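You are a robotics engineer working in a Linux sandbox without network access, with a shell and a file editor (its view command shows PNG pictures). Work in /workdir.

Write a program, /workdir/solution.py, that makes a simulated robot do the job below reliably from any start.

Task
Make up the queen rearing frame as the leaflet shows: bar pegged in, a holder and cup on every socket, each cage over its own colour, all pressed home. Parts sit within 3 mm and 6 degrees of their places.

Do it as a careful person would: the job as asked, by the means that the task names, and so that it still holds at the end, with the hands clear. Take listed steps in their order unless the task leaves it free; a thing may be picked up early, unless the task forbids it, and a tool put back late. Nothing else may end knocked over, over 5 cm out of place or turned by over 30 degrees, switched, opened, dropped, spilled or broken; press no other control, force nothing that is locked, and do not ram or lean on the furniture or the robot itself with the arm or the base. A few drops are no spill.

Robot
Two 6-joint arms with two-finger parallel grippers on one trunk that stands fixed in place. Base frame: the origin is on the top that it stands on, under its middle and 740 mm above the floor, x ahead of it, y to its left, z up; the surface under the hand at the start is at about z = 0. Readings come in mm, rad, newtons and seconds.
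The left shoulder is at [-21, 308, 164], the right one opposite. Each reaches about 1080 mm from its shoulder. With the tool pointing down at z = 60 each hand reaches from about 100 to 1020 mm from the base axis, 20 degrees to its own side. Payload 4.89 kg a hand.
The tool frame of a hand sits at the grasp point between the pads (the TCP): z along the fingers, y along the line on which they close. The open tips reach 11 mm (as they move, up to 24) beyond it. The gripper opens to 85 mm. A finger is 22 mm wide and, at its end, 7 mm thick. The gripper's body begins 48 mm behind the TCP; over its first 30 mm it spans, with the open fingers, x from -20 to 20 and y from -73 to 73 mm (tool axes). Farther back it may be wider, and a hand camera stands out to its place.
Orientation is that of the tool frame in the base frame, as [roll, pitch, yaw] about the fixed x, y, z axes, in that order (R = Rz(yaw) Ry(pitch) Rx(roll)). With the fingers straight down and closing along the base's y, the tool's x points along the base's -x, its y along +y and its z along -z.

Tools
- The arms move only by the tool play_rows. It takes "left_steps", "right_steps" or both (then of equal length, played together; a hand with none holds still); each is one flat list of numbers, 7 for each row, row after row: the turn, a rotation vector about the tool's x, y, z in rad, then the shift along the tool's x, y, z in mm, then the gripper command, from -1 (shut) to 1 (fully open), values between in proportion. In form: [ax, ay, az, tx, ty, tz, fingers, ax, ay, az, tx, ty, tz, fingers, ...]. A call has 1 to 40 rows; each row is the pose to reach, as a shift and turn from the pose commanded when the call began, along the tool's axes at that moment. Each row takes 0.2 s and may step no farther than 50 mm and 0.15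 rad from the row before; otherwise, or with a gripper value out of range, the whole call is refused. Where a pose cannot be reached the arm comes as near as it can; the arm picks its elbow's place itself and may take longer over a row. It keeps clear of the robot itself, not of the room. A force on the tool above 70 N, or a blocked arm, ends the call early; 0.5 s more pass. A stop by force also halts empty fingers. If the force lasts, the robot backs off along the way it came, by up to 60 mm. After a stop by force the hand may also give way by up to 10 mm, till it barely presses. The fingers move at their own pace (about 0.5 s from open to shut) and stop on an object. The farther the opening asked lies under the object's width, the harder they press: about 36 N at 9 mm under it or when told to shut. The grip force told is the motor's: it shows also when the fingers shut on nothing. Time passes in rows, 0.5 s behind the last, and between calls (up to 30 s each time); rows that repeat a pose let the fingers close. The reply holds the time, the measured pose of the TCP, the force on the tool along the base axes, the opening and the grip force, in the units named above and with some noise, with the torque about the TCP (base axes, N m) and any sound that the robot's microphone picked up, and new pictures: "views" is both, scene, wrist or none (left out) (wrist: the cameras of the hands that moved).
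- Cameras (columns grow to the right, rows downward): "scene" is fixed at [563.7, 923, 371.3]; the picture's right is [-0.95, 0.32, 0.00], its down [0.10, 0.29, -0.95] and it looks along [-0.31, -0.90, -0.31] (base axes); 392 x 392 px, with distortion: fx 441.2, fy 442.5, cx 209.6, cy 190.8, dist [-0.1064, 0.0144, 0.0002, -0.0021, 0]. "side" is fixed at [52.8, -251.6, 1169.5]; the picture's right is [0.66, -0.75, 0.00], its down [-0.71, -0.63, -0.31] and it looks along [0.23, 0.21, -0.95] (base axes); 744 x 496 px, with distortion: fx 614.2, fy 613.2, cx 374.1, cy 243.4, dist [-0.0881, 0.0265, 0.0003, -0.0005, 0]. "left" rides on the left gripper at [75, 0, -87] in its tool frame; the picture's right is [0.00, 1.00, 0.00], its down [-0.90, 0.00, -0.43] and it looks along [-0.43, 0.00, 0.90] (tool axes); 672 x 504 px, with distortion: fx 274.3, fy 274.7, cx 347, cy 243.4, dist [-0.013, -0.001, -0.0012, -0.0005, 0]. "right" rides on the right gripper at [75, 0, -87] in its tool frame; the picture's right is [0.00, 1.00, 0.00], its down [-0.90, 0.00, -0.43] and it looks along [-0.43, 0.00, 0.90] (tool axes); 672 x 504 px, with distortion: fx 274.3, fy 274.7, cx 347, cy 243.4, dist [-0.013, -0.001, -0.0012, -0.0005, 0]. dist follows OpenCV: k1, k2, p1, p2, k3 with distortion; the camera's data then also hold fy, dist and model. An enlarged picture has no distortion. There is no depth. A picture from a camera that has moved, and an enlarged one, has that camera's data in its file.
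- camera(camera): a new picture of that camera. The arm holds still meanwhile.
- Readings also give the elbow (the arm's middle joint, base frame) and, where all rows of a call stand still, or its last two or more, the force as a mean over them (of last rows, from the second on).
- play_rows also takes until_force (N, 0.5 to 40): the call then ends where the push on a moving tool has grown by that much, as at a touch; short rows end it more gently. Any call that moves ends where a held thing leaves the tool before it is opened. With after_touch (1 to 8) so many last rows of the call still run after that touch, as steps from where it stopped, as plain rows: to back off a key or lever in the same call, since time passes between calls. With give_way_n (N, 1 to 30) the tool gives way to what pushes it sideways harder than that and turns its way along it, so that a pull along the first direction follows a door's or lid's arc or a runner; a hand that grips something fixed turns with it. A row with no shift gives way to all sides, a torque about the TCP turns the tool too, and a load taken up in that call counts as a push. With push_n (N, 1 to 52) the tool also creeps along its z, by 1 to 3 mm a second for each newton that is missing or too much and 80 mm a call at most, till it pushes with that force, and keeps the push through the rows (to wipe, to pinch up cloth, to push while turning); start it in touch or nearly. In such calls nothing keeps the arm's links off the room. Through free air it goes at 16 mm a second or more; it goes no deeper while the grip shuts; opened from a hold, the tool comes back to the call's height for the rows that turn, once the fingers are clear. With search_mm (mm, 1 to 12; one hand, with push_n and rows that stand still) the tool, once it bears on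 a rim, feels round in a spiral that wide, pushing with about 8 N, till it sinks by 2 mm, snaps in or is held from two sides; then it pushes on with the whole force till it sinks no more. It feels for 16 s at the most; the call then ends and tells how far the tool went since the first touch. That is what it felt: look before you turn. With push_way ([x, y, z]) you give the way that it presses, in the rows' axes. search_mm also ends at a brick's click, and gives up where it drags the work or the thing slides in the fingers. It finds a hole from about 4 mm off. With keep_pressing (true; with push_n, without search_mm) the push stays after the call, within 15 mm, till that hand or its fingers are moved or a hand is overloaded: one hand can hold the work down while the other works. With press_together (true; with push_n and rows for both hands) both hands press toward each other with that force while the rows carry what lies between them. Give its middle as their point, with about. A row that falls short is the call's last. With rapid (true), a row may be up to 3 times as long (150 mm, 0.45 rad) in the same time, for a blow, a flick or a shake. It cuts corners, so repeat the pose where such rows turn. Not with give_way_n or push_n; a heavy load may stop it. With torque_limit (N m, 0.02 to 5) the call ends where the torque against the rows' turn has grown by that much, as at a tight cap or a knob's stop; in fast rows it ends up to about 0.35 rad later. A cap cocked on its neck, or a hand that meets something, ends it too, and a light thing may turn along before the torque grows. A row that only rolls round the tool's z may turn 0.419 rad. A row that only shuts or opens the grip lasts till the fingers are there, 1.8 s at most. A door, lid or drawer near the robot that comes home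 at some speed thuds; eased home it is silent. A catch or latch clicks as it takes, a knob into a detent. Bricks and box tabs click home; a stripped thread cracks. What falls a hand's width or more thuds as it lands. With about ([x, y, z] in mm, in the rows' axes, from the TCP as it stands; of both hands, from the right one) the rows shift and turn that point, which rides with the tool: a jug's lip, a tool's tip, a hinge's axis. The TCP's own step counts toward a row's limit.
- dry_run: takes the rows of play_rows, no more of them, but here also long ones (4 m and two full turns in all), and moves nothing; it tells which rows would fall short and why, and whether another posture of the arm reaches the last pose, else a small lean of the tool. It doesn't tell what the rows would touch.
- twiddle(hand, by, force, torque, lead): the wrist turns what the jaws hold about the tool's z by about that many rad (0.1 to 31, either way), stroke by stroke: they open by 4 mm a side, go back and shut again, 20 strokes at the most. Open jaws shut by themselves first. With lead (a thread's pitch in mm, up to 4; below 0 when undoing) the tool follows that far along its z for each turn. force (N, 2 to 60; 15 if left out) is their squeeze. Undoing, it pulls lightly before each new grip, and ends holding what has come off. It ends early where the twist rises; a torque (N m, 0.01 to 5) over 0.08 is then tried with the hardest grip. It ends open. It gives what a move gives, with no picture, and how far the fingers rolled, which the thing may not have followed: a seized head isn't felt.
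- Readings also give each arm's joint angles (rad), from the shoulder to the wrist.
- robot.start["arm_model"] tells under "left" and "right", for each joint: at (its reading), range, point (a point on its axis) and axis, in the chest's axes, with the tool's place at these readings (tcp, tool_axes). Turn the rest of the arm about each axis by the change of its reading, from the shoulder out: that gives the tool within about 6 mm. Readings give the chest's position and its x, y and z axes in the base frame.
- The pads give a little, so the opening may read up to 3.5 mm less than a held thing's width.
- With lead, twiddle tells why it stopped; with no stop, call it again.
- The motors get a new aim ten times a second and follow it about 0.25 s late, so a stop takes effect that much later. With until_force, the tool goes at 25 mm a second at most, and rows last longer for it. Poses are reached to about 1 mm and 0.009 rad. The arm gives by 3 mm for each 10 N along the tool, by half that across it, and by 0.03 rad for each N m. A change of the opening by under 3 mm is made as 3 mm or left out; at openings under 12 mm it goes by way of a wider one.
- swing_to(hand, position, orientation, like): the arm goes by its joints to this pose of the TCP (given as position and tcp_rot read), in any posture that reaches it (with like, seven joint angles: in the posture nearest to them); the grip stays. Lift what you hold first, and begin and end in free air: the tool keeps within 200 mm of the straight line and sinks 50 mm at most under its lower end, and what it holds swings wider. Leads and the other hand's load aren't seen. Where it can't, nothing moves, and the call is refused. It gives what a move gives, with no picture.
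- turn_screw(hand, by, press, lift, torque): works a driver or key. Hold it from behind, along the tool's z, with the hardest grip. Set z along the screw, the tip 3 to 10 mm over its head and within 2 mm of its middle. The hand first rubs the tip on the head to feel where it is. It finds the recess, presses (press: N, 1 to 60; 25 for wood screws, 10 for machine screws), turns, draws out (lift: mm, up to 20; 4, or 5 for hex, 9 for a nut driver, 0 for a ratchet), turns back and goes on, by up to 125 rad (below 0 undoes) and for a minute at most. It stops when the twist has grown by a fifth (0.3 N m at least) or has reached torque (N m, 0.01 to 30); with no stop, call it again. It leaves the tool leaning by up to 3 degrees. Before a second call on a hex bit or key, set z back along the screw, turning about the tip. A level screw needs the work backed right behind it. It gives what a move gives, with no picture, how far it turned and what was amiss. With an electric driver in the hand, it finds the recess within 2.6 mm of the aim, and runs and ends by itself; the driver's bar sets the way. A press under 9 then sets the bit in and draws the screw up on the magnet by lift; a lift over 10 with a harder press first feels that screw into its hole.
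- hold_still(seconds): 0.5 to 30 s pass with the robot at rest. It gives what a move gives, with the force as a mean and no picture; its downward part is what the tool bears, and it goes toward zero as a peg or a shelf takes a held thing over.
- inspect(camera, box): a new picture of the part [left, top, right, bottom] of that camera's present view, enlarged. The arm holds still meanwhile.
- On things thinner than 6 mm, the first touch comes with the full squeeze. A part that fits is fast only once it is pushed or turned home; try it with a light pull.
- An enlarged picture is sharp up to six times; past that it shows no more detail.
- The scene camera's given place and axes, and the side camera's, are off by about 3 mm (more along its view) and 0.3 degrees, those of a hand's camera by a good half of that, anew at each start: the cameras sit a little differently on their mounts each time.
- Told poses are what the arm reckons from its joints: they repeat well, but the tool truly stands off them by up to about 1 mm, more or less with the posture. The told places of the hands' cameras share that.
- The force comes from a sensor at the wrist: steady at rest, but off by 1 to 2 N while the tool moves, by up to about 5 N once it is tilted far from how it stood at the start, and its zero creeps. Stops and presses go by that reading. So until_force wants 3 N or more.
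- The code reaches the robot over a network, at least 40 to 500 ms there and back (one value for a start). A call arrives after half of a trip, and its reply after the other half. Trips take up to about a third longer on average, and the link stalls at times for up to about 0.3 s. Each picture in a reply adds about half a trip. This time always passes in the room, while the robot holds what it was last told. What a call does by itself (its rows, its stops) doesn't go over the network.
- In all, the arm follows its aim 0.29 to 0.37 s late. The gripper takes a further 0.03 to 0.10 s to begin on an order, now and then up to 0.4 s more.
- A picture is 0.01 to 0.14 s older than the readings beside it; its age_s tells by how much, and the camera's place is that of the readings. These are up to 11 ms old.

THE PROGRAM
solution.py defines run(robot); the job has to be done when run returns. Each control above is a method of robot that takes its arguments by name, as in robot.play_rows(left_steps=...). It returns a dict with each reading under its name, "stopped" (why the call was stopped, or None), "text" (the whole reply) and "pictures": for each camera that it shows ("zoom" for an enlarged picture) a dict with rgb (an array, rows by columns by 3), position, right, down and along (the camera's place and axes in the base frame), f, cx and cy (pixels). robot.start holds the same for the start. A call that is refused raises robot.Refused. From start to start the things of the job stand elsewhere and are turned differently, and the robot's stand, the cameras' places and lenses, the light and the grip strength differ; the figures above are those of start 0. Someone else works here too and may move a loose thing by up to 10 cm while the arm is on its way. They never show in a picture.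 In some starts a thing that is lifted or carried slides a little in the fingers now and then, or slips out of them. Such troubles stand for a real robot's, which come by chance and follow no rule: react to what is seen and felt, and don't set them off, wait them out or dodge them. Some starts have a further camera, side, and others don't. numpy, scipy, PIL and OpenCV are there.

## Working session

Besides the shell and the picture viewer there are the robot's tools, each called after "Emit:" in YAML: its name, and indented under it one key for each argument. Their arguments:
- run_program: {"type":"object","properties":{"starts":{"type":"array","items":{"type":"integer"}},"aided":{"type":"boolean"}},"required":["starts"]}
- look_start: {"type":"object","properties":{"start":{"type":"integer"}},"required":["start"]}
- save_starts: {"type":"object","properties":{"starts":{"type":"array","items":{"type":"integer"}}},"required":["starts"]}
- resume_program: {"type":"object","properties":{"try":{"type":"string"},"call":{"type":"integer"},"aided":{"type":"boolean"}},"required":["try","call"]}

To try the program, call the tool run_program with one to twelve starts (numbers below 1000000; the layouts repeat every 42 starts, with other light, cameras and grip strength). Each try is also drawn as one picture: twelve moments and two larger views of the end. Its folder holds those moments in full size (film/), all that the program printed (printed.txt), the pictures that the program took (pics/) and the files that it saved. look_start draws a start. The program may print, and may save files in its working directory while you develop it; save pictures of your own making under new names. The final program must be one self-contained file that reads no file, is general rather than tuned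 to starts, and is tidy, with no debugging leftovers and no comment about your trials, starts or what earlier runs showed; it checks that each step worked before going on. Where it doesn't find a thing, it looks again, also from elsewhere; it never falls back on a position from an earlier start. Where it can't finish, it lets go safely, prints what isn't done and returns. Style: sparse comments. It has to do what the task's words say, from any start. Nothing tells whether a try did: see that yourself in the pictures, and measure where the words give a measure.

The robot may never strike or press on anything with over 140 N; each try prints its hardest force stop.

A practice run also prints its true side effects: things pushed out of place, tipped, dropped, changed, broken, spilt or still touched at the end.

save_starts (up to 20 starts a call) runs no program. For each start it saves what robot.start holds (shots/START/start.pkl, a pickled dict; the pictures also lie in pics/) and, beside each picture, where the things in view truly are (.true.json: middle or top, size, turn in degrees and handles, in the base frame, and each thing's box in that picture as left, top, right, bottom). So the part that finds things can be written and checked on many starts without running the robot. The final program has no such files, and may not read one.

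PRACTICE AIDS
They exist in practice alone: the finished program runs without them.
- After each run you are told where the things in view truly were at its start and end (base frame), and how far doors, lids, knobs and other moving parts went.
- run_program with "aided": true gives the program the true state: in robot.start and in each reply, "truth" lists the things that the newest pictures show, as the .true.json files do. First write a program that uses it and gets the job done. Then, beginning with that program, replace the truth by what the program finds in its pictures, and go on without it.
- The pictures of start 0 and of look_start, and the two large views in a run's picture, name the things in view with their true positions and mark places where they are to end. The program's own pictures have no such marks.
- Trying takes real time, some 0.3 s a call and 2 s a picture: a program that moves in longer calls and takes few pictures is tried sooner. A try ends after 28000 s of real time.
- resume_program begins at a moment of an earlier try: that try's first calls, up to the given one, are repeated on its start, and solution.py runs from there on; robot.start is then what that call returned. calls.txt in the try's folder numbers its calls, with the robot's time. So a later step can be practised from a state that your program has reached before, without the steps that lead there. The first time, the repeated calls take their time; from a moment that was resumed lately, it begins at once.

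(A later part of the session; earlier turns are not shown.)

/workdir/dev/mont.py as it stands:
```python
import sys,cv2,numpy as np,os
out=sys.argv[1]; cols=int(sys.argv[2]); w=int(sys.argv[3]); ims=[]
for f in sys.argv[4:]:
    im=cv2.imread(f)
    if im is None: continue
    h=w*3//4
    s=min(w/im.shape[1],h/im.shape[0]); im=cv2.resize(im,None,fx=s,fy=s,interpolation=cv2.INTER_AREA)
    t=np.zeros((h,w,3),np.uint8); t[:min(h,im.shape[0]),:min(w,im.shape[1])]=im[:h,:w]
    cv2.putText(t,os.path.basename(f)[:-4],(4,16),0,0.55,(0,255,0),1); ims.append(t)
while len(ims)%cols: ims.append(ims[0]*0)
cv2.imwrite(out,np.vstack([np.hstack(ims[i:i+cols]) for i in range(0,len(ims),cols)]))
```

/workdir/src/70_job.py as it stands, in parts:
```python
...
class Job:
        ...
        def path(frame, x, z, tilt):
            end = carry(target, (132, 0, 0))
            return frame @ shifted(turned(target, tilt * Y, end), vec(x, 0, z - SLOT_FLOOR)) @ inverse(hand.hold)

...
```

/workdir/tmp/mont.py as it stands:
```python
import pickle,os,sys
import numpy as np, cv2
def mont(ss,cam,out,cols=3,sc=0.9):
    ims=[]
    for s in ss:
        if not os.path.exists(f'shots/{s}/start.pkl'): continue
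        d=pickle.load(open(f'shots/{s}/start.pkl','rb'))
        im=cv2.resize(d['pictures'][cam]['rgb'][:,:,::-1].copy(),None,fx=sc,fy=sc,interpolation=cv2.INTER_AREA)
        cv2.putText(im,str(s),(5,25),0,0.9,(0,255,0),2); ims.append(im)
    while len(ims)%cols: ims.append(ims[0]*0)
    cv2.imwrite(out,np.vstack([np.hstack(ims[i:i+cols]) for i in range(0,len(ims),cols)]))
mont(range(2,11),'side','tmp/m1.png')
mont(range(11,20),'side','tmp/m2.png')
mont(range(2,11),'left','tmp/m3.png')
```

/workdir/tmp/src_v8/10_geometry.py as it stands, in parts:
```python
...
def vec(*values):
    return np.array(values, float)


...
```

Emit:
run_program:
  starts: [210,211,212,213,214,215,216,217,218,219,220,221]

```text
start 210: the program ran to its end; ended at 2846 s after 1388 calls; force stops 0; side effects: none; picture: runs/057_start210/film.png
truly, at the start (base frame, mm): rearing frame middle [426.0, 26.0, 41.0], turned -93.0 degrees; cell bar middle [465.0, 335.0, 19.0], turned -90.0 degrees; locking peg middle [359.0, 218.0, 15.0], turned -66.0 degrees; locking peg middle [363.0, 399.0, 15.0], turned 93.0 degrees; cell cup middle [363.0, -285.0, 17.0], turned 75.0 degrees; cell cup middle [495.0, -372.0, 17.0], turned -14.0 degrees; cell cup middle [418.0, -333.0, 17.0], turned 64.0 degrees; cell cup middle [397.0, -287.0, 17.0], turned 36.0 degrees; cell cup middle [339.0, -169.0, 17.0], turned -104.0 degrees; cup holder middle [298.0, 412.0, 16.0], turned 66.0 degrees; queen cage middle [498.0, -259.0, 20.0], turned -166.0 degrees; cup holder middle [178.0, 407.0, 8.0], turned -113.0 degrees; queen cage middle [222.0, -428.0, 11.0], turned -124.0 degrees; cup holder middle [293.0, 257.0, 16.0], turned 12.0 degrees; queen cage middle [501.0, -167.0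, 20.0], turned -99.0 degrees; cup holder middle [219.0, 232.0, 8.0], turned -172.0 degrees
truly, at the end (base frame, mm): rearing frame middle [427.0, 25.0, 41.0], turned -93.0 degrees; cell bar middle [427.0, 25.0, 61.0], turned -93.0 degrees; locking peg middle [426.0, 148.0, 66.0], turned -93.0 degrees; locking peg middle [413.0, -97.0, 66.0], turned -93.0 degrees; cell cup middle [427.0, 24.0, 88.0], turned 59.0 degrees; cell cup middle [431.0, 112.0, 88.0], turned 92.0 degrees; cell cup middle [429.0, 68.0, 88.0], turned 131.0 degrees; cell cup middle [425.0, -19.0, 88.0], turned 26.0 degrees; cell cup middle [422.0, -63.0, 88.0], turned -97.0 degrees; cup holder middle [423.0, -63.0, 76.0], turned 68.0 degrees; queen cage middle [431.0, 113.0, 99.0], turned 153.0 degrees; cup holder middle [431.0, 113.0, 76.0], turned 55.0 degrees; queen cage middle [429.0, 69.0, 99.0], turned -113.0 degrees; cup holder middle [427.0, 25.0, 76.0], turned 81.0 degrees; queen cage middle [427.0, 25.0, 99.0], turned 56.0 degrees; cup holder middle [429.0, 69.0, 76.0], turned 49.0 degrees
the peg at the blue end: the peg is not in the fingers; looking again
the cage on green: the green cage is not where it was; looking again
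The frame is made up.

start 211: the program ran to its end; ended at 2895 s after 1316 calls; force stops 0; side effects: none; picture: runs/057_start211/film.png
truly, at the start (base frame, mm): rearing frame middle [303.0, 99.0, 41.0], turned 178.0 degrees; cell bar middle [465.0, 335.0, 19.0], turned -90.0 degrees; locking peg middle [391.0, 456.0, 15.0], turned -12.0 degrees; locking peg middle [399.0, 253.0, 15.0], turned -114.0 degrees; cell cup middle [532.0, -318.0, 9.0], turned 76.0 degrees; cell cup middle [308.0, -155.0, 17.0], turned 164.0 degrees; cell cup middle [390.0, -411.0, 17.0], turned -118.0 degrees; cell cup middle [470.0, -267.0, 17.0], turned 113.0 degrees; cell cup middle [533.0, -212.0, 9.0], turned -53.0 degrees; cup holder middle [196.0, 455.0, 8.0], turned -108.0 degrees; queen cage middle [394.0, -360.0, 20.0], turned -107.0 degrees; cup holder middle [298.0, 460.0, 16.0], turned -85.0 degrees; queen cage middle [339.0, -339.0, 20.0], turned -60.0 degrees; cup holder middle [271.0, 323.0, 16.0], turned -63.0 degrees; queen cage middle [486.0, -40.0, 12.0], turned 152.0 degrees; queen cage middle [369.0, -223.0, 20.0], turned 131.0 degrees
truly, at the end (base frame, mm): rearing frame middle [300.0, 98.0, 41.0], turned 178.0 degrees; cell bar middle [300.0, 98.0, 61.0], turned 177.0 degrees; locking peg middle [178.0, 110.0, 66.0], turned 177.0 degrees; locking peg middle [422.0, 100.0, 66.0], turned 178.0 degrees; cell cup middle [300.0, 98.0, 88.0], turned 55.0 degrees; cell cup middle [212.0, 101.0, 88.0], turned -31.0 degrees; cell cup middle [344.0, 95.0, 88.0], turned 88.0 degrees; cell cup middle [388.0, 93.0, 88.0], turned 9.0 degrees; cell cup middle [256.0, 100.0, 88.0], turned 14.0 degrees; cup holder middle [344.0, 96.0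, 76.0], turned 73.0 degrees; queen cage middle [388.0, 94.0, 99.0], turned -53.0 degrees; cup holder middle [300.0, 98.0, 76.0], turned 64.0 degrees; queen cage middle [344.0, 96.0, 99.0], turned -32.0 degrees; cup holder middle [388.0, 94.0, 76.0], turned 148.0 degrees; queen cage middle [300.0, 98.0, 99.0], turned -2.0 degrees; queen cage middle [256.0, 100.0, 99.0], turned 14.0 degrees
The frame is made up.

start 212: the program ran to its end; ended at 2677 s after 1269 calls; force stops 0; side effects: none; picture: runs/057_start212/film.png
truly, at the start (base frame, mm): rearing frame middle [309.0, 125.0, 41.0], turned 41.0 degrees; cell bar middle [465.0, 435.0, 19.0], turned -90.0 degrees; locking peg middle [357.0, 347.0, 15.0], turned -149.0 degrees; locking peg middle [351.0, 589.0, 10.0], turned -32.0 degrees; cell cup middle [474.0, -174.0, 17.0], turned 72.0 degrees; cell cup middle [495.0, -98.0, 17.0], turned 115.0 degrees; cell cup middle [352.0, -323.0, 9.0], turned -143.0 degrees; cell cup middle [534.0, -184.0, 9.0], turned -127.0 degrees; cell cup middle [375.0, -112.0, 17.0], turned 22.0 degrees; cup holder middle [211.0, 558.0, 8.0], turned 175.0 degrees; queen cage middle [481.0, -298.0, 20.0], turned 166.0 degrees; cup holder middle [228.0, 517.0, 11.0], turned 134.0 degrees; queen cage middle [488.0, -132.0, 20.0], turned -118.0 degrees; cup holder middle [247.0, 385.0, 16.0], turned 36.0 degrees; queen cage middle [363.0, -64.0, 20.0], turned -139.0 degrees; cup holder middle [255.0, 420.0, 16.0], turned 115.0 degrees
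truly, at the end (base frame, mm): rearing frame middle [309.0, 127.0, 41.0], turned 42.0 degrees; cell bar middle [308.0, 127.0, 61.0], turned 42.0 degrees; locking peg middle [222.0, 41.0, 66.0], turned 42.0 degrees; locking peg middle [405.0, 203.0, 66.0], turned 42.0 degrees; cell cup middle [308.0, 127.0, 88.0], turned 147.0 degrees; cell cup middle [341.0, 156.0, 88.0], turned -160.0 degrees; cell cup middle [242.0, 68.0, 88.0], turned -98.0 degrees; cell cup middle [276.0, 98.0, 88.0], turned -43.0 degrees; cell cup middle [374.0, 185.0, 88.0], turned -128.0 degrees; cup holder middle [374.0, 185.0, 76.0], turned -105.0 degrees; queen cage middle [242.0, 69.0, 99.0], turned -110.0 degrees; cup holder middle [242.0, 69.0, 76.0], turned 106.0 degrees; queen cage middle [275.0, 98.0, 99.0], turned -21.0 degrees; cup holder middle [275.0, 98.0, 76.0], turned 81.0 degrees; queen cage middle [308.0, 127.0, 99.0], turned -28.0 degrees; cup holder middle [341.0, 156.0, 76.0], turned -29.0 degrees
the peg at the white end: the peg is not where it was; looking again
the cage on white: the white cage lies a little differently; looking again
The frame is made up.

start 213: the program ran to its end; ended at 3037 s after 1315 calls; force stops 0; side effects: none; picture: runs/057_start213/film.png
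truly, at the start (base frame, mm): rearing frame middle [366.0, -65.0, 41.0], turned 158.0 degrees; cell bar middle [465.0, 235.0, 19.0], turned -90.0 degrees; locking peg middle [376.0, 234.0, 15.0], turned -111.0 degrees; locking peg middle [339.0, 183.0, 15.0], turned -78.0 degrees; cell cup middle [421.0, -347.0, 17.0], turned -32.0 degrees; cell cup middle [418.0, -467.0, 17.0], turned 27.0 degrees; cell cup middle [464.0, -414.0, 17.0], turned 161.0 degrees; cell cup middle [464.0, -482.0, 17.0], turned 159.0 degrees; cell cup middle [443.0, -516.0, 17.0], turned -120.0 degrees; cup holder middle [96.0, 287.0, 8.0], turned -119.0 degrees; queen cage middle [313.0, -418.0, 20.0], turned -58.0 degrees; cup holder middle [288.0, 308.0, 16.0], turned 14.0 degrees; queen cage middle [340.0, -328.0, 20.0], turned 135.0 degrees; cup holder middle [176.0, 75.0, 8.0], turned -93.0 degrees; queen cage middle [443.0, -265.0, 20.0], turned -175.0 degrees; cup holder middle [241.0, 134.0, 16.0], turned 139.0 degrees
truly, at the end (base frame, mm): rearing frame middle [364.0, -66.0, 41.0], turned 158.0 degrees; cell bar middle [364.0, -66.0, 61.0], turned 158.0 degrees; locking peg middle [254.0, -14.0, 66.0], turned 158.0 degrees; locking peg middle [480.0, -106.0, 66.0], turned 158.0 degrees; cell cup middle [283.0, -33.0, 88.0], turned -166.0 degrees; cell cup middle [364.0, -66.0, 88.0], turned -133.0 degrees; cell cup middle [323.0, -50.0, 88.0], turned 28.0 degrees; cell cup middle [405.0, -82.0, 88.0], turned 15.0 degrees; cell cup middle [445.0, -99.0, 88.0], turned -133.0 degrees; cup holder middle [445.0, -99.0, 76.0], turned 62.0 degrees; queen cage middle [445.0, -99.0, 99.0], turned -35.0 degrees; cup holder middle [405.0, -82.0, 76.0], turned 106.0 degrees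; queen cage middle [405.0, -82.0, 99.0], turned -13.0 degrees; cup holder middle [364.0, -66.0, 76.0], turned 48.0 degrees; queen cage middle [364.0, -66.0, 99.0], turned -43.0 degrees; cup holder middle [282.0, -33.0, 76.0], turned 58.0 degrees
The frame is made up.

start 214: the program ran to its end; ended at 2452 s after 1321 calls; force stops 0; side effects: none; picture: runs/057_start214/film.png
truly, at the start (base frame, mm): rearing frame middle [346.0, 68.0, 41.0], turned 175.0 degrees; cell bar middle [465.0, 435.0, 19.0], turned -90.0 degrees; locking peg middle [382.0, 569.0, 15.0], turned 33.0 degrees; locking peg middle [402.0, 461.0, 15.0], turned -76.0 degrees; cell cup middle [504.0, -274.0, 17.0], turned -110.0 degrees; cell cup middle [467.0, -298.0, 17.0], turned -131.0 degrees; cell cup middle [353.0, -216.0, 17.0], turned 139.0 degrees; cell cup middle [344.0, -58.0, 17.0], turned 117.0 degrees; cell cup middle [424.0, -139.0, 17.0], turned 7.0 degrees; cup holder middle [176.0, 491.0, 8.0], turned 1.0 degrees; queen cage middle [415.0, -292.0, 20.0], turned 47.0 degrees; cup holder middle [247.0, 570.0, 16.0], turned -11.0 degrees; queen cage middle [374.0, -175.0, 20.0], turned 141.0 degrees; cup holder middle [251.0, 369.0, 16.0], turned 18.0 degrees; queen cage middle [461.0, -68.0, 20.0], turned 159.0 degrees; cup holder middle [246.0, 280.0, 8.0], turned -83.0 degrees
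truly, at the end (base frame, mm): rearing frame middle [345.0, 68.0, 41.0], turned 174.0 degrees; cell bar middle [344.0, 68.0, 61.0], turned 175.0 degrees; locking peg middle [225.0, 87.0, 66.0], turned 175.0 degrees; locking peg middle [467.0, 63.0, 66.0], turned 174.0 degrees; cell cup middle [388.0, 64.0, 88.0], turned -25.0 degrees; cell cup middle [432.0, 60.0, 88.0], turned 131.0 degrees; cell cup middle [344.0, 68.0, 88.0], turned 176.0 degrees; cell cup middle [256.0, 76.0, 88.0], turned 102.0 degrees; cell cup middle [300.0, 72.0, 88.0], turned 176.0 degrees; cup holder middle [388.0, 64.0, 76.0], turned 59.0 degrees; queen cage middle [432.0, 60.0, 99.0], turned -42.0 degrees; cup holder middle [432.0, 60.0, 76.0], turned 105.0 degrees; queen cage middle [388.0, 64.0, 99.0], turned -40.0 degrees; cup holder middle [300.0, 72.0, 76.0], turned 101.0 degrees; queen cage middle [344.0, 68.0, 99.0], turned 29.0 degrees; cup holder middle [256.0, 76.0, 76.0], turned -164.0 degrees
The frame is made up.

start 215: the program ran to its end; ended at 2912 s after 1502 calls; force stops 0; side effects: none; picture: runs/057_start215/film.png
truly, at the start (base frame, mm): rearing frame middle [374.0, 2.0, 41.0], turned -150.0 degrees; cell bar middle [461.0, 345.0, 19.0], turned -91.0 degrees; locking peg middle [405.0, 407.0, 15.0], turned -6.0 degrees; locking peg middle [340.0, 490.0, 15.0], turned 42.0 degrees; cell cup middle [401.0, -242.0, 17.0], turned -135.0 degrees; cell cup middle [389.0, -403.0, 17.0], turned 172.0 degrees; cell cup middle [393.0, -372.0, 17.0], turned 54.0 degrees; cell cup middle [342.0, -259.0, 17.0], turned -25.0 degrees; cell cup middle [340.0, -201.0, 17.0], turned -90.0 degrees; cup holder middle [207.0, 348.0, 8.0], turned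 75.0 degrees; queen cage middle [527.0, -386.0, 20.0], turned -14.0 degrees; cup holder middle [213.0, 458.0, 11.0], turned 166.0 degrees; queen cage middle [385.0, -312.0, 20.0], turned -175.0 degrees; cup holder middle [243.0, 153.0, 8.0], turned -133.0 degrees; queen cage middle [400.0, -174.0, 20.0], turned -152.0 degrees; cup holder middle [234.0, 345.0, 16.0], turned -58.0 degrees
truly, at the end (base frame, mm): rearing frame middle [374.0, 0.0, 41.0], turned -150.0 degrees; cell bar middle [373.0, 0.0, 61.0], turned -150.0 degrees; locking peg middle [264.0, -53.0, 66.0], turned -150.0 degrees; locking peg middle [476.0, 68.0, 66.0], turned -150.0 degrees; cell cup middle [335.0, -23.0, 88.0], turned -165.0 degrees; cell cup middle [389.0, -403.0, 17.0], turned 172.0 degrees; cell cup middle [411.0, 21.0, 88.0], turned 47.0 degrees; cell cup middle [373.0, 0.0, 88.0], turned 50.0 degrees; cell cup middle [296.0, -44.0, 88.0], turned -35.0 degrees; cup holder middle [373.0, 0.0, 76.0], turned 159.0 degrees; queen cage middle [526.0, -390.0, 19.0], turned -100.0 degrees; cup holder middle [411.0, 22.0, 76.0], turned -66.0 degrees; queen cage middle [411.0, 22.0, 99.0], turned 87.0 degrees; cup holder middle [297.0, -44.0, 76.0], turned 60.0 degrees; queen cage middle [373.0, 0.0, 99.0], turned 25.0 degrees; cup holder middle [122.0, 351.0, 8.0], turned 178.0 degrees
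the holder on red: the holder is not where it was; looking again
the holder on yellow: the holder is not in the fingers; looking again
the holder on white: the holder lay where the fingers could not take it; looking again
the holder on white: the holder lay where the fingers could not take it; looking again
the holder on white: the holder lay where the fingers could not take it; looking again
the holder on white: the holder lay where the fingers could not take it; looking again
the holder on white: the holder lay where the fingers could not take it; looking again
the holder on white: the holder lay where the fingers could not take it; looking again
Not done: the holder on white, the cup on white, the cage on white

start 216: the program ran to its end; ended at 2551 s after 1376 calls; force stops 0; side effects: none; picture: runs/057_start216/film.png
truly, at the start (base frame, mm): rearing frame middle [370.0, 124.0, 41.0], turned -87.0 degrees; cell bar middle [465.0, 435.0, 19.0], turned -90.0 degrees; locking peg middle [532.0, 413.0, 15.0], turned -97.0 degrees; locking peg middle [416.0, 560.0, 15.0], turned 35.0 degrees; cell cup middle [309.0, -156.0, 17.0], turned -110.0 degrees; cell cup middle [494.0, -211.0, 17.0], turned 138.0 degrees; cell cup middle [493.0, -266.0, 17.0], turned -11.0 degrees; cell cup middle [402.0, -228.0, 17.0], turned -112.0 degrees; cell cup middle [464.0, -95.0, 17.0], turned -7.0 degrees; cup holder middle [237.0, 515.0, 16.0], turned 175.0 degrees; queen cage middle [363.0, -205.0, 20.0], turned 66.0 degrees; cup holder middle [277.0, 508.0, 16.0], turned -56.0 degrees; queen cage middle [379.0, -315.0, 19.0], turned 124.0 degrees; cup holder middle [179.0, 433.0, 8.0], turned -172.0 degrees; queen cage middle [490.0, 182.0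, 12.0], turned -101.0 degrees; cup holder middle [248.0, 356.0, 16.0], turned -111.0 degrees
truly, at the end (base frame, mm): rearing frame middle [371.0, 123.0, 41.0], turned -87.0 degrees; cell bar middle [371.0, 122.0, 61.0], turned -87.0 degrees; locking peg middle [357.0, 244.0, 66.0], turned -87.0 degrees; locking peg middle [369.0, 1.0, 66.0], turned -87.0 degrees; cell cup middle [372.0, 78.0, 88.0], turned 77.0 degrees; cell cup middle [366.0, 211.0, 88.0], turned -45.0 degrees; cell cup middle [368.0, 166.0, 88.0], turned 118.0 degrees; cell cup middle [370.0, 122.0, 88.0], turned -172.0 degrees; cell cup middle [374.0, 34.0, 88.0], turned 22.0 degrees; cup holder middle [375.0, 35.0, 76.0], turned 74.0 degrees; queen cage middle [366.0, 210.0, 99.0], turned -23.0 degrees; cup holder middle [366.0, 210.0, 76.0], turned -78.0 degrees; queen cage middle [368.0, 166.0, 99.0], turned 6.0 degrees; cup holder middle [368.0, 166.0, 76.0], turned 44.0 degrees; queen cage middle [371.0, 122.0, 99.0], turned 33.0 degrees; cup holder middle [373.0, 78.0, 76.0], turned 56.0 degrees
the holder on yellow: the holder is not in the fingers; looking again
the holder on white: the holder is not in the fingers; looking again
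the cup on yellow: the cup is not in the fingers; looking again
the cage on green: the green cage is not where it was; looking again
The frame is made up.

start 217: the program ran to its end; ended at 2672 s after 1212 calls; force stops 0; side effects: none; picture: runs/057_start217/film.png
truly, at the start (base frame, mm): rearing frame middle [370.0, 30.0, 41.0], turned -90.0 degrees; cell bar middle [487.0, 379.0, 19.0], turned 98.0 degrees; locking peg middle [334.0, 391.0, 15.0], turned -26.0 degrees; locking peg middle [342.0, 225.0, 15.0], turned 24.0 degrees; cell cup middle [502.0, -346.0, 17.0], turned 56.0 degrees; cell cup middle [304.0, -319.0, 17.0], turned -153.0 degrees; cell cup middle [339.0, -250.0, 17.0], turned -163.0 degrees; cell cup middle [372.0, -210.0, 17.0], turned -122.0 degrees; cell cup middle [490.0, -252.0, 17.0], turned 111.0 degrees; cup holder middle [169.0, 352.0, 8.0], turned 136.0 degrees; queen cage middle [522.0, -306.0, 20.0], turned 4.0 degrees; cup holder middle [186.0, 435.0, 8.0], turned -66.0 degrees; queen cage middle [444.0, -293.0, 20.0], turned 30.0 degrees; cup holder middle [226.0, 327.0, 8.0], turned -140.0 degrees; queen cage middle [436.0, -135.0, 20.0], turned 115.0 degrees; cup holder middle [190.0, 161.0, 8.0], turned 118.0 degrees
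truly, at the end (base frame, mm): rearing frame middle [372.0, 29.0, 41.0], turned -90.0 degrees; cell bar middle [372.0, 28.0, 61.0], turned -90.0 degrees; locking peg middle [363.0, -93.0, 66.0], turned -90.0 degrees; locking peg middle [365.0, 150.0, 66.0], turned -90.0 degrees; cell cup middle [372.0, 116.0, 88.0], turned 110.0 degrees; cell cup middle [372.0, 72.0, 88.0], turned -175.0 degrees; cell cup middle [371.0, -16.0, 88.0], turned -163.0 degrees; cell cup middle [371.0, -59.0, 88.0], turned -72.0 degrees; cell cup middle [372.0, 28.0, 88.0], turned -173.0 degrees; cup holder middle [371.0, 28.0, 76.0], turned 60.0 degrees; queen cage middle [372.0, 116.0, 99.0], turned 123.0 degrees; cup holder middle [372.0, 116.0, 76.0], turned 59.0 degrees; queen cage middle [372.0, 72.0, 99.0], turned -175.0 degrees; cup holder middle [372.0, 72.0, 76.0], turned 43.0 degrees; queen cage middle [372.0, 28.0, 99.0], turned -148.0 degrees; cup holder middle [371.0, -60.0, 76.0], turned 60.0 degrees
the cage on red: the red cage is not where it was; looking again
The frame is made up.

start 218: the program ran to its end; ended at 2821 s after 1320 calls; force stops 0; side effects: none; picture: runs/057_start218/film.png
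truly, at the start (base frame, mm): rearing frame middle [254.0, -15.0, 41.0], turned 11.0 degrees; cell bar middle [449.0, 297.0, 19.0], turned 86.0 degrees; locking peg middle [370.0, 446.0, 15.0], turned 180.0 degrees; locking peg middle [307.0, 209.0, 15.0], turned -18.0 degrees; cell cup middle [324.0, -223.0, 17.0], turned 116.0 degrees; cell cup middle [503.0, -291.0, 9.0], turned 78.0 degrees; cell cup middle [457.0, -326.0, 17.0], turned -34.0 degrees; cell cup middle [447.0, -276.0, 17.0], turned 116.0 degrees; cell cup middle [549.0, -225.0, 9.0], turned 71.0 degrees; cup holder middle [210.0, 468.0, 16.0], turned -5.0 degrees; queen cage middle [318.0, -343.0, 20.0], turned 175.0 degrees; cup holder middle [173.0, 366.0, 8.0], turned 45.0 degrees; queen cage middle [520.0, -214.0, 12.0], turned -156.0 degrees; cup holder middle [189.0, 299.0, 16.0], turned -54.0 degrees; queen cage middle [446.0, -54.0, 12.0], turned 72.0 degrees; cup holder middle [109.0, 226.0, 8.0], turned 63.0 degrees
truly, at the end (base frame, mm): rearing frame middle [254.0, -12.0, 41.0], turned 12.0 degrees; cell bar middle [254.0, -13.0, 61.0], turned 12.0 degrees; locking peg middle [375.0, 5.0, 66.0], turned 12.0 degrees; locking peg middle [135.0, -44.0, 66.0], turned 12.0 degrees; cell cup middle [339.0, 5.0, 88.0], turned -119.0 degrees; cell cup middle [167.0, -31.0, 88.0], turned -115.0 degrees; cell cup middle [210.0, -22.0, 88.0], turned 158.0 degrees; cell cup middle [297.0, -4.0, 88.0], turned -25.0 degrees; cell cup middle [253.0, -13.0, 88.0], turned 166.0 degrees; cup holder middle [210.0, -22.0, 76.0], turned -71.0 degrees; queen cage middle [167.0, -31.0, 99.0], turned 136.0 degrees; cup holder middle [167.0, -31.0, 76.0], turned 42.0 degrees; queen cage middle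 [210.0, -22.0, 99.0], turned -35.0 degrees; cup holder middle [253.0, -13.0, 76.0], turned 67.0 degrees; queen cage middle [254.0, -13.0, 99.0], turned 132.0 degrees; cup holder middle [297.0, -4.0, 76.0], turned 11.0 degrees
The frame is made up.

start 219: the program ran to its end; ended at 2896 s after 1513 calls; force stops 0; side effects: none; picture: runs/057_start219/film.png
truly, at the start (base frame, mm): rearing frame middle [336.0, 10.0, 41.0], turned -17.0 degrees; cell bar middle [465.0, 335.0, 19.0], turned -90.0 degrees; locking peg middle [338.0, 439.0, 15.0], turned 119.0 degrees; locking peg middle [431.0, 276.0, 15.0], turned 175.0 degrees; cell cup middle [500.0, -381.0, 17.0], turned 109.0 degrees; cell cup middle [405.0, -238.0, 17.0], turned -145.0 degrees; cell cup middle [490.0, -461.0, 9.0], turned 13.0 degrees; cell cup middle [327.0, -127.0, 9.0], turned 94.0 degrees; cell cup middle [466.0, -259.0, 17.0], turned -46.0 degrees; cup holder middle [179.0, 371.0, 8.0], turned -73.0 degrees; queen cage middle [355.0, -266.0, 20.0], turned -56.0 degrees; cup holder middle [251.0, 408.0, 16.0], turned 14.0 degrees; queen cage middle [511.0, -338.0, 19.0], turned -57.0 degrees; cup holder middle [221.0, 259.0, 11.0], turned 163.0 degrees; queen cage middle [460.0, -152.0, 19.0], turned -172.0 degrees; cup holder middle [150.0, 254.0, 8.0], turned -152.0 degrees
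truly, at the end (base frame, mm): rearing frame middle [338.0, 12.0, 41.0], turned -17.0 degrees; cell bar middle [337.0, 12.0, 61.0], turned -18.0 degrees; locking peg middle [452.0, -32.0, 66.0], turned -18.0 degrees; locking peg middle [219.0, 41.0, 66.0], turned -18.0 degrees; cell cup middle [296.0, 25.0, 88.0], turned -46.0 degrees; cell cup middle [379.0, -2.0, 88.0], turned -71.0 degrees; cell cup middle [253.0, 39.0, 88.0], turned 5.0 degrees; cell cup middle [421.0, -15.0, 88.0], turned -110.0 degrees; cell cup middle [337.0, 12.0, 88.0], turned -164.0 degrees; cup holder middle [295.0, 25.0, 76.0], turned 26.0 degrees; queen cage middle [253.0, 38.0, 99.0], turned 40.0 degrees; cup holder middle [337.0, 12.0, 76.0], turned 53.0 degrees; queen cage middle [295.0, 25.0, 99.0], turned -89.0 degrees; cup holder middle [253.0, 38.0, 76.0], turned -64.0 degrees; queen cage middle [337.0, 12.0, 99.0], turned 116.0 degrees; cup holder middle [421.0, -15.0, 76.0], turned 78.0 degrees
the peg at the blue end: the peg is not where it was; looking again
The frame is made up.

start 220: the program ran to its end; ended at 2490 s after 1175 calls; force stops 0; side effects: none; picture: runs/057_start220/film.png
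truly, at the start (base frame, mm): rearing frame middle [328.0, 158.0, 41.0], turned 178.0 degrees; cell bar middle [527.0, 525.0, 19.0], turned 106.0 degrees; locking peg middle [368.0, 556.0, 15.0], turned 170.0 degrees; locking peg middle [427.0, 368.0, 15.0], turned 39.0 degrees; cell cup middle [308.0, -3.0, 6.0], turned -1.0 degrees; cell cup middle [364.0, -183.0, 17.0], turned -78.0 degrees; cell cup middle [387.0, -221.0, 17.0], turned 43.0 degrees; cell cup middle [321.0, -311.0, 17.0], turned 124.0 degrees; cell cup middle [493.0, -323.0, 9.0], turned -32.0 degrees; cup holder middle [246.0, 569.0, 16.0], turned 83.0 degrees; queen cage middle [428.0, -297.0, 20.0], turned 160.0 degrees; cup holder middle [283.0, 457.0, 16.0], turned -162.0 degrees; queen cage middle [517.0, -223.0, 20.0], turned 117.0 degrees; cup holder middle [194.0, 319.0, 8.0], turned 167.0 degrees; queen cage middle [356.0, -85.0, 20.0], turned 88.0 degrees; cup holder middle [249.0, 359.0, 16.0], turned 7.0 degrees
truly, at the end (base frame, mm): rearing frame middle [326.0, 157.0, 41.0], turned 178.0 degrees; cell bar middle [325.0, 157.0, 61.0], turned 178.0 degrees; locking peg middle [204.0, 169.0, 66.0], turned 178.0 degrees; locking peg middle [448.0, 160.0, 66.0], turned 178.0 degrees; cell cup middle [413.0, 153.0, 88.0], turned 96.0 degrees; cell cup middle [238.0, 161.0, 88.0], turned -7.0 degrees; cell cup middle [281.0, 159.0, 88.0], turned 101.0 degrees; cell cup middle [325.0, 157.0, 88.0], turned 162.0 degrees; cell cup middle [370.0, 155.0, 88.0], turned 178.0 degrees; cup holder middle [369.0, 155.0, 76.0], turned 19.0 degrees; queen cage middle [413.0, 153.0, 99.0], turned -87.0 degrees; cup holder middle [325.0, 157.0, 76.0], turned 23.0 degrees; queen cage middle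 [369.0, 155.0, 99.0], turned -28.0 degrees; cup holder middle [238.0, 161.0, 76.0], turned 73.0 degrees; queen cage middle [325.0, 157.0, 99.0], turned -92.0 degrees; cup holder middle [281.0, 159.0, 76.0], turned -14.0 degrees
The frame is made up.

start 221: the program ran to its end; ended at 2318 s after 1220 calls; force stops 0; side effects: none; picture: runs/057_start221/film.png
truly, at the start (base frame, mm): rearing frame middle [367.0, 21.0, 41.0], turned -89.0 degrees; cell bar middle [470.0, 439.0, 19.0], turned 81.0 degrees; locking peg middle [365.0, 436.0, 15.0], turned 91.0 degrees; locking peg middle [416.0, 252.0, 15.0], turned 91.0 degrees; cell cup middle [489.0, -197.0, 17.0], turned -138.0 degrees; cell cup middle [324.0, -151.0, 17.0], turned 94.0 degrees; cell cup middle [518.0, -240.0, 17.0], turned -25.0 degrees; cell cup middle [308.0, -414.0, 17.0], turned 64.0 degrees; cell cup middle [373.0, -342.0, 17.0], turned 21.0 degrees; cup holder middle [278.0, 462.0, 16.0], turned -91.0 degrees; queen cage middle [537.0, -342.0, 17.0], turned -92.0 degrees; cup holder middle [178.0, 389.0, 8.0], turned -117.0 degrees; queen cage middle [358.0, -304.0, 20.0], turned 65.0 degrees; cup holder middle [179.0, 255.0, 8.0], turned -147.0 degrees; queen cage middle [489.0, 0.0, 12.0], turned 139.0 degrees; cup holder middle [257.0, 198.0, 16.0], turned -94.0 degrees
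truly, at the end (base frame, mm): rearing frame middle [368.0, 20.0, 41.0], turned -90.0 degrees; cell bar middle [368.0, 21.0, 61.0], turned -90.0 degrees; locking peg middle [362.0, -102.0, 66.0], turned -89.0 degrees; locking peg middle [360.0, 142.0, 66.0], turned -89.0 degrees; cell cup middle [368.0, -24.0, 88.0], turned -132.0 degrees; cell cup middle [369.0, -68.0, 88.0], turned 154.0 degrees; cell cup middle [368.0, 20.0, 88.0], turned -133.0 degrees; cell cup middle [368.0, 108.0, 88.0], turned -156.0 degrees; cell cup middle [368.0, 64.0, 88.0], turned -115.0 degrees; cup holder middle [368.0, -23.0, 76.0], turned 52.0 degrees; queen cage middle [367.0, 109.0, 99.0], turned -21.0 degrees; cup holder middle [367.0, 109.0, 76.0], turned 64.0 degrees; queen cage middle [368.0, 65.0, 99.0], turned -89.0 degrees; cup holder middle [368.0, 21.0, 76.0], turned 50.0 degrees; queen cage middle [368.0, 21.0, 99.0], turned 120.0 degrees; cup holder middle [368.0, 65.0, 76.0], turned 57.0 degrees
The frame is made up.
```

```bash
cd /workdir; ls runs/057_start215; ls runs/057_start215/pics | wc -l; head -5 runs/057_start215/calls.txt; cat dev/lib.py
```

```text
calls.txt
film
film.png
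pics
printed.txt
solution.py
846
1 0.1 s camera
2 0.2 s camera
3 2.6 s play_rows
4 5.7 s play_rows
5 5.8 s camera
import glob,pickle,json,os,sys
def log(*a): pass
def keep(*a): pass
for _f in sorted(glob.glob('/workdir/src/*.py')): exec(compile(open(_f).read(),_f,'exec'))
np.set_printoptions(precision=2,suppress=True,linewidth=180)
def overlay(view,items,gam=0.75,up=1):
    im=((view.rgb[:,:,::-1]/255.)**gam*255).astype('u1').copy()
    if up!=1: im=cv2.resize(im,None,fx=up,fy=up,interpolation=cv2.INTER_CUBIC)
    for sh,T in items:
        _,px,n,_=view.edges(sh,T)
        if not len(px): continue
        off,st=view.nearest_edges(px,n,2.0)
        for p,o,s in zip(px,off,st):
            p=(p+0.5)*up-0.5
            cv2.circle(im,(int(p[0]*8),int(p[1]*8)),8,(0,255,0) if s>0.3 and abs(o)<1.5 else (255,0,255),-1,cv2.LINE_AA,3)
    return im
def tile(ims,cols,out,w=None):
    if w: ims=[cv2.resize(i,(w,int(i.shape[0]*w/i.shape[1])),interpolation=cv2.INTER_AREA) for i in ims]
    h=max(i.shape[0] for i in ims); w=max(i.shape[1] for i in ims)
    ims=[np.pad(i,((0,h-i.shape[0]),(0,w-i.shape[1]),(0,0))) for i in ims]
    while len(ims)%cols: ims.append(ims[0]*0)
    cv2.imwrite(out,np.vstack([np.hstack(ims[i:i+cols]) for i in range(0,len(ims),cols)]))
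def label(im,t,y=16):
    cv2.putText(im,str(t),(4,y),0,0.55,(0,0,0),3); cv2.putText(im,str(t),(4,y),0,0.55,(0,255,255),1); return im
NOMINAL=pose((74.5,0,-88.5),axes_along(vec(-0.4305,0,0.9026),vec(-0.9,0,-0.43)))
def pview(f):
    p=pickle.load(open(f,'rb')); v=View(p); v.tool=v.told@inverse(NOMINAL); return v
def lview(f):
    d=pickle.load(open(f,'rb'))
    t=d['told']; v=View(dict(rgb=d['rgb'],f=d['f'],cx=d['centre'][0],cy=d['centre'][1],position=t[:3,3],along=t[:3,2],down=t[:3,1]),d['tool'],d.get('mount',np.eye(4)),[(hand_shape(d.get('w',85)),d['tool'])])
    v.meta=d; return v
def jview(f):
    d=json.load(open(f[:-4]+'.json')); d['rgb']=cv2.imread(f)[:,:,::-1].copy(); v=View(d); v.tool=v.told@inverse(NOMINAL); return v
def load_views(run,which=None,by=None):
    log=pickle.load(open(f'{run}/views.pkl','rb')); files=sorted(glob.glob(f'{run}/pics/*.json'),key=lambda f:int(os.path.basename(f).split('_')[0]))
    js=[json.load(open(f)) for f in files]; out=[]; k=0
    for i,m in enumerate(log):
        j=k
        while j<len(js) and not (norm(np.subtract(js[j]['position'],m['told'][:3,3]))<0.06 and abs(js[j]['f']-m['f'])<0.06 and abs(js[j]['cx']-m['centre'][0])<0.06): j+=1
        if j==len(js): out.append(None); continue
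        k=j+1
        if (which is not None and i not in which) or (by and m['by'] not in by): out.append(None); continue
        d=dict(js[j]); d['rgb']=cv2.imread(files[j][:-5]+'.png')[:,:,::-1].copy()
        v=View(d,m['tool'],m['mount'],[(hand_shape(m['w']),m['tool'])]); v.robot=np.vstack(LIMB[m['hand']].balls(m['q'][m['hand']])[:2]+LIMB[OTHER[m['hand']]].balls(m['q'][OTHER[m['hand']]])+[rod((0,0,20),(-100,0,500),48)]); v.meta=m; v.number=i; v.file=files[j]; out.append(v)
    return [v for v in out if v is not None]
def truth_of(start):
    th={}
    for f in glob.glob(f'/workdir/shots/{start%42 if start>43 else start}/pics/*.true.json'):
        for t in json.load(open(f))['things']: th[(t['name'],tuple(t['centre']))]=t
    return list(th.values())

START=pickle.load(open('/workdir/shots/0/start.pkl','rb'))
LIMB={n:Limb(START['arm_model'][n],vec(*START['chest position'])) for n in('left','right')}; OTHER={'left':'right','right':'left'}
def chart_image(ov):
    ov.chart=Chart(*ov.corners,1.5); a,b=0,1e-9
    for v in ov.views:
        w=ov.chart.weight(v,ov.scene.ground(v),ov.z)[...,None]; a=a+w*ov.chart.warp(v,v.rgb,ov.z); b=b+w
    return (a/b).astype('u1')[:,:,::-1].copy()
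def draw_on(chart,im,hulls,col):
    for h in hulls: cv2.polylines(im,[cv2.convexHull((((h[:,:2]-chart.low)/chart.cell)[:,::-1]*8).astype('i4'))],True,col,1,cv2.LINE_AA,3)
class FakeRobot:
    start=START
    def camera(self,camera): return {'pictures':START['pictures']}
def fake_hands(sc):
    L,R=Hand(FakeRobot(),'left',sc),Hand(FakeRobot(),'right',sc); L.other,R.other=R,L
    for H in(L,R): H.q=H.home; H.T=H.limb.tool(H.home)
    return L,R
def seat_all(sc,n):
    for s in sc.seats[:n]:
        s.part=Part(s.kind,np.eye(4),s.colour); s.part.seat=s; sc.parts.append(s.part)
    sc.move_frame(sc.frame)
def scene_at(run,v):
    S=pickle.load(open(run+'/scenes.pkl','rb')); s=[k for k in S if k['clock']<=v.meta['clock']] or S[:1]; s=s[-1]
    sc=Scene(); set_bench(sc,s); sc.frame=v.meta['frame']; sc.parts=[Part(k,T,c) for k,T,c,seat in s['parts'] if seat is None]
    for i in v.meta['seated']: p=Part(sc.seats[i].kind,np.eye(4),sc.seats[i].colour); sc.parts.append(p); sc.fill(sc.seats[i],p)
    return sc
def show(run,ns,out='tmp/a.png',cols=2,w=560,plain=False):
    ims=[]
    for v in load_views(run,ns):
        m=v.meta; sc=scene_at(run,v); items=[(sc.assembly('frame','bar','holder','cup','cage'),sc.frame)]
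        held=[(SHAPES[m['held'][0]],v.tool@m['held'][1])] if m['held'] else []
        items+=[(p.shape,p.T) for p in sc.loose()] if not held else []
        ims.append(label(overlay(v,[] if plain else items+held,0.6),v.number))
    tile(ims,cols,out,w)

def set_bench(sc,s):
    sc.bench=s['bench']; sc.easel=s.get('easel',sc.bench@pose(160*X))
    sc.mats=dict(zip(MATS,s.get('mats',[sc.bench@pose(y*Y) for y in MAT_PLACES])))
def scene_of(run,k=0):
    s=pickle.load(open(f'/workdir/runs/{run}/scenes.pkl','rb'))[k]; sc=Scene(); set_bench(sc,s); sc.frame=s['frame']
    sc.parts=[Part(k,T,c) for k,T,c,seat in s['parts'] if seat is None]
    for k,T,c,i in s['parts']:
        if i is not None: p=Part(k,T,c); sc.parts.append(p); sc.fill(sc.seats[i],p)
    return sc
```

```bash
cd /workdir && cat > tmp/f1.py <<'EOF'
import sys; sys.path.insert(0,'/workdir/dev')
from lib import *
run=sys.argv[1]; P=vec(*map(float,sys.argv[2:5]))
files=sorted(glob.glob(f'runs/{run}/pics/*.json'),key=lambda f:int(os.path.basename(f).split('_')[0]))
for f in files:
    d=json.load(open(f))
    l=(P-d['position'])@np.column_stack([d['right'],d['down'],d['along']])
    px=d['cx']+d['f']*l[0]/l[2],d['cy']+d['f']*l[1]/l[2]
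    if l[2]>0 and 0<px[0]<d.get('width',672) and 0<px[1]<d.get('height',504): print(os.path.basename(f),np.round(px),round(d['f']/l[2],1),np.round(d['position']))
print(d)
EOF
python3 tmp/f1.py 057_start215 122 351 8
```

```text
000_scene.json [300. 311.] 0.6 [-18. 805. 702.]
000_side.json [194. 356.] 0.4 [  77.  -59. 1134.]
009_left.json [519. 126.] 0.7 [302.  90. 422.]
010_zoom.json [613. 214.] 1.1 [302.  90. 422.]
012_left.json [375.  80.] 0.7 [371. 311. 421.]
013_zoom.json [376. 138.] 1.1 [371. 311. 421.]
022_left.json [208.  78.] 0.7 [372. 560. 421.]
023_zoom.json [104. 135.] 1.1 [372. 560. 421.]
031_right.json [639. 125.] 0.7 [301. -89. 422.]
112_zoom.json [643. 363.] 4.1 [245. 250. 167.]
455_left.json [478. 429.] 0.8 [462. 248. 290.]
475_left.json [586.  66.] 0.8 [364. -30. 263.]
510_zoom.json [123. 148.] 2.1 [233. 344. 290.]
511_left.json [242. 123.] 1.0 [233. 344. 290.]
524_zoom.json [657. 383.] 4.0 [253. 247. 166.]
560_left.json [193. 425.] 0.8 [481. 290. 290.]
696_zoom.json [266.  37.] 2.2 [222. 342. 290.]
697_left.json [312.  63.] 1.1 [222. 342. 290.]
703_zoom.json [323. 229.] 4.7 [249. 296. 273.]
705_zoom.json [325. 234.] 4.7 [274. 287. 258.]
709_zoom.json [334. 251.] 2.0 [123. 350. 336.]
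710_left.json [347. 175.] 0.9 [123. 350. 336.]
729_left.json [268.  12.] 0.7 [286.  49. 391.]
730_zoom.json [202.  28.] 1.2 [286.  49. 391.]
732_left.json [193. 158.] 0.7 [354. 267. 392.]
733_zoom.json [ 79. 267.] 1.2 [354. 267. 392.]
735_left.json [76. 19.] 1.0 [418. 313. 368.]
738_left.json [119. 235.] 0.7 [416. 562. 368.]
741_left.json [160. 334.] 0.7 [356. 518. 391.]
746_right.json [553. 339.] 0.6 [417. -64. 369.]
756_right.json [538. 431.] 0.5 [ 416. -313.  370.]
760_right.json [524. 486.] 0.4 [ 417. -564.  367.]
785_zoom.json [343. 236.] 4.7 [254. 300. 273.]
787_zoom.json [343. 235.] 4.7 [276. 290. 258.]
790_zoom.json [335. 252.] 2.0 [122. 350. 335.]
791_left.json [346. 173.] 0.9 [122. 350. 335.]
807_left.json [521. 287.] 0.6 [368.  38. 398.]
808_zoom.json [616. 478.] 1.0 [368.  38. 398.]
810_left.json [448. 390.] 0.7 [235. 111. 421.]
813_left.json [469. 236.] 0.7 [305. 331. 422.]
814_zoom.json [531. 394.] 1.1 [305. 331. 422.]
816_left.json [538. 132.] 0.8 [368. 288. 398.]
817_zoom.json [645. 224.] 1.2 [368. 288. 398.]
822_left.json [441.  73.] 0.7 [306. 582. 422.]
823_zoom.json [485. 127.] 1.1 [306. 582. 422.]
851_zoom.json [313. 232.] 4.7 [251. 293. 272.]
853_zoom.json [315. 240.] 4.7 [275. 284. 258.]
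857_zoom.json [334. 251.] 2.0 [123. 351. 335.]
858_left.json [348. 174.] 0.9 [123. 351. 335.]
888_left.json [521. 125.] 0.7 [302.  89. 422.]
889_zoom.json [617. 212.] 1.1 [302.  89. 422.]
891_left.json [374.  80.] 0.7 [372. 310. 421.]
892_zoom.json [376. 138.] 1.1 [372. 310. 421.]
900_left.json [212.  78.] 0.7 [372. 560. 420.]
901_zoom.json [110. 135.] 1.1 [372. 560. 421.]
909_right.json [638. 124.] 0.7 [301. -89. 422.]
930_zoom.json [324. 227.] 4.7 [250. 295. 274.]
932_zoom.json [324. 236.] 4.7 [274. 286. 258.]
939_zoom.json [335. 252.] 2.0 [122. 350. 334.]
940_left.json [346. 174.] 0.9 [122. 350. 334.]
961_left.json [268.   9.] 0.7 [285.  49. 391.]
962_zoom.json [202.  23.] 1.2 [285.  49. 391.]
964_left.json [193. 159.] 0.7 [356. 267. 392.]
965_zoom.json [ 79. 268.] 1.2 [356. 267. 392.]
967_left.json [72. 20.] 1.0 [418. 314. 368.]
970_left.json [121. 236.] 0.7 [417. 562. 369.]
973_left.json [161. 334.] 0.7 [355. 518. 392.]
978_right.json [556. 340.] 0.6 [420. -64. 369.]
987_right.json [537. 428.] 0.5 [ 416. -314.  369.]
990_right.json [521. 486.] 0.4 [ 418. -564.  369.]
1006_zoom.json [343. 228.] 4.7 [252. 300. 273.]
1008_zoom.json [346. 232.] 4.7 [275. 290. 257.]
1011_zoom.json [336. 253.] 2.0 [123. 350. 335.]
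1012_left.json [347. 174.] 0.9 [123. 350. 335.]
1049_right.json [388. 456.] 0.6 [ 317. -116.  258.]
1097_right.json [416. 455.] 0.6 [355. -95. 257.]
1146_right.json [444. 450.] 0.6 [392. -72. 258.]
1196_right.json [470. 443.] 0.6 [430. -52. 261.]
1243_zoom.json [102. 143.] 1.5 [ 389. -136.  213.]
1244_right.json [272. 237.] 0.5 [ 389. -136.  213.]
1249_zoom.json [139. 295.] 1.3 [ 388. -135.  165.]
1290_zoom.json [168. 150.] 1.5 [ 426. -115.  213.]
1291_right.json [293. 238.] 0.5 [ 426. -115.  213.]
1295_zoom.json [200. 302.] 1.3 [ 426. -114.  166.]
1339_left.json [650. 241.] 0.7 [428.  15. 309.]
{'position': [424.5, 189.4, 195.8], 'right': [0.924, 0.3822, 0.0011], 'down': [0.1919, -0.4665, 0.8634], 'along': [0.3305, -0.7977, -0.5044], 'f': 865.2, 'cx': 331.4, 'cy': 470.6, 'age_s': 0.029}
```

```bash
cd /workdir/runs/057_start215/pics && python3 /workdir/dev/mont.py /workdir/tmp/a.png 3 420 013_zoom.png 510_zoom.png 696_zoom.png 703_zoom.png 709_zoom.png 710_left.png
```

```text
(no output)
```

View /workdir/tmp/a.png

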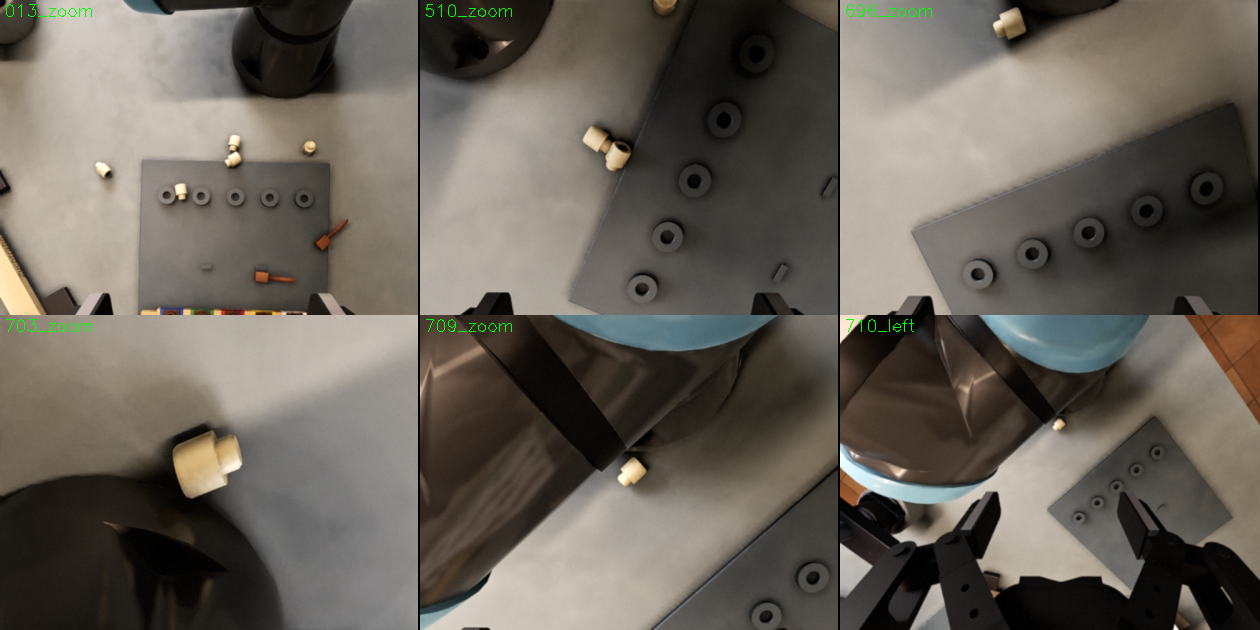

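```bash
cd /workdir && grep -l dry_run dev/*.py; ls -d runs/027* runs/028*; tail -40 runs/028_start*/solution.py; head -c 5000 runs/028_start*/log.txt
```

```text
dev/e11.py
dev/e12.py
dev/e2.py
dev/e8.py
runs/027_start33
runs/028_start0
        held=self.held and (self.held.kind,self.hold),seated=[i for i,s in enumerate(self.scene.seats) if s.part]))
    pickle.dump(_views,open('views.pkl','wb')); v.number=len(_views)-1
    if by not in('sweep',): log('        view',v.number,by,'call',_clock[1])
    return v
Hand.view=_rec
_run=run
def run(robot):
    try: _run(robot)
    except BaseException: log(traceback.format_exc()); raise
    finally:
        import resource; log('cpu',time.process_time(),'MB',resource.getrusage(0).ru_maxrss//1024)

def run(robot):
    import re
    job=Job(robot); L,R=job.hands
    R.park(); L.park()
    rng=np.random.default_rng(1); out=[]
    def test(H,az,off,tilt,roll,z,w,flip=0):
        Rm=turn((az+off)*Z)@turn(tilt*Y)@DOWN@turn(roll*X)@turn(flip*np.pi*Z)
        Ts=[pose(vec(*L.foot,z)+r*heading(az),Rm) for r in np.arange(165,95,-2.0)]
        qh=H.limb.joints(shifted(Ts[0],60*heading(az)))
        if qh is None: return
        back=inverse(H.T); poses=[H.limb.tool(H.q+(qh-H.q)*s) for s in (0.33,0.66,1)]+Ts
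        if any(apart(H.T,P)[1]>3.0 for P in poses): return
        steps=[float(v) for P in poses for v in (*rotvec(back@P),*(back@P)[:3,3],w/42.5-1)]
        try: r=robot.dry_run(**{H.name+'_steps':steps})
        except robot.Refused as e: print('refused',e); return
        out.append((H.name,az,off,tilt,roll,z,w,H.width,Ts,H.other.q,r.get(H.name+' hand would fall short')))
    L.travel(pose((380,420,200),DOWN),25)
    for w in (0,25,55,85): test(L,0,0,0.8,0,25,w)
    L.rest(60); L.rest()
    for w in (0,25,55,85): test(L,0,0,0.8,0,25,w)
    L.rest(25); L.rest()
    for az,off,tilt,z in itertools.product((0.8,0,-0.8,-1.5),(-0.8,-0.4,0,0.4,0.8),(0.6,0.8,1.05),(22,45,80)): test(L,az,off,tilt,0,z,25)
    L.travel(pose((150,740,420),turn(0.8*Z)@DOWN),25)
    R.travel(pose((380,150,250),turn(-1.0*Z)@DOWN),25)
    for az,off,tilt,z,flip in itertools.product((0,-0.8,-1.5),(-0.8,0,0.8),(0.2,0.5,0.8,1.05),(22,80),(0,1)): test(R,az,off,tilt,0,z,25,flip)
    pickle.dump(out,open('dry.pkl','wb'))
    for o in out[:8]: print(o[6],o[7],o[-1][:30],o[-1][-150:])
    R.park(); L.park()
```

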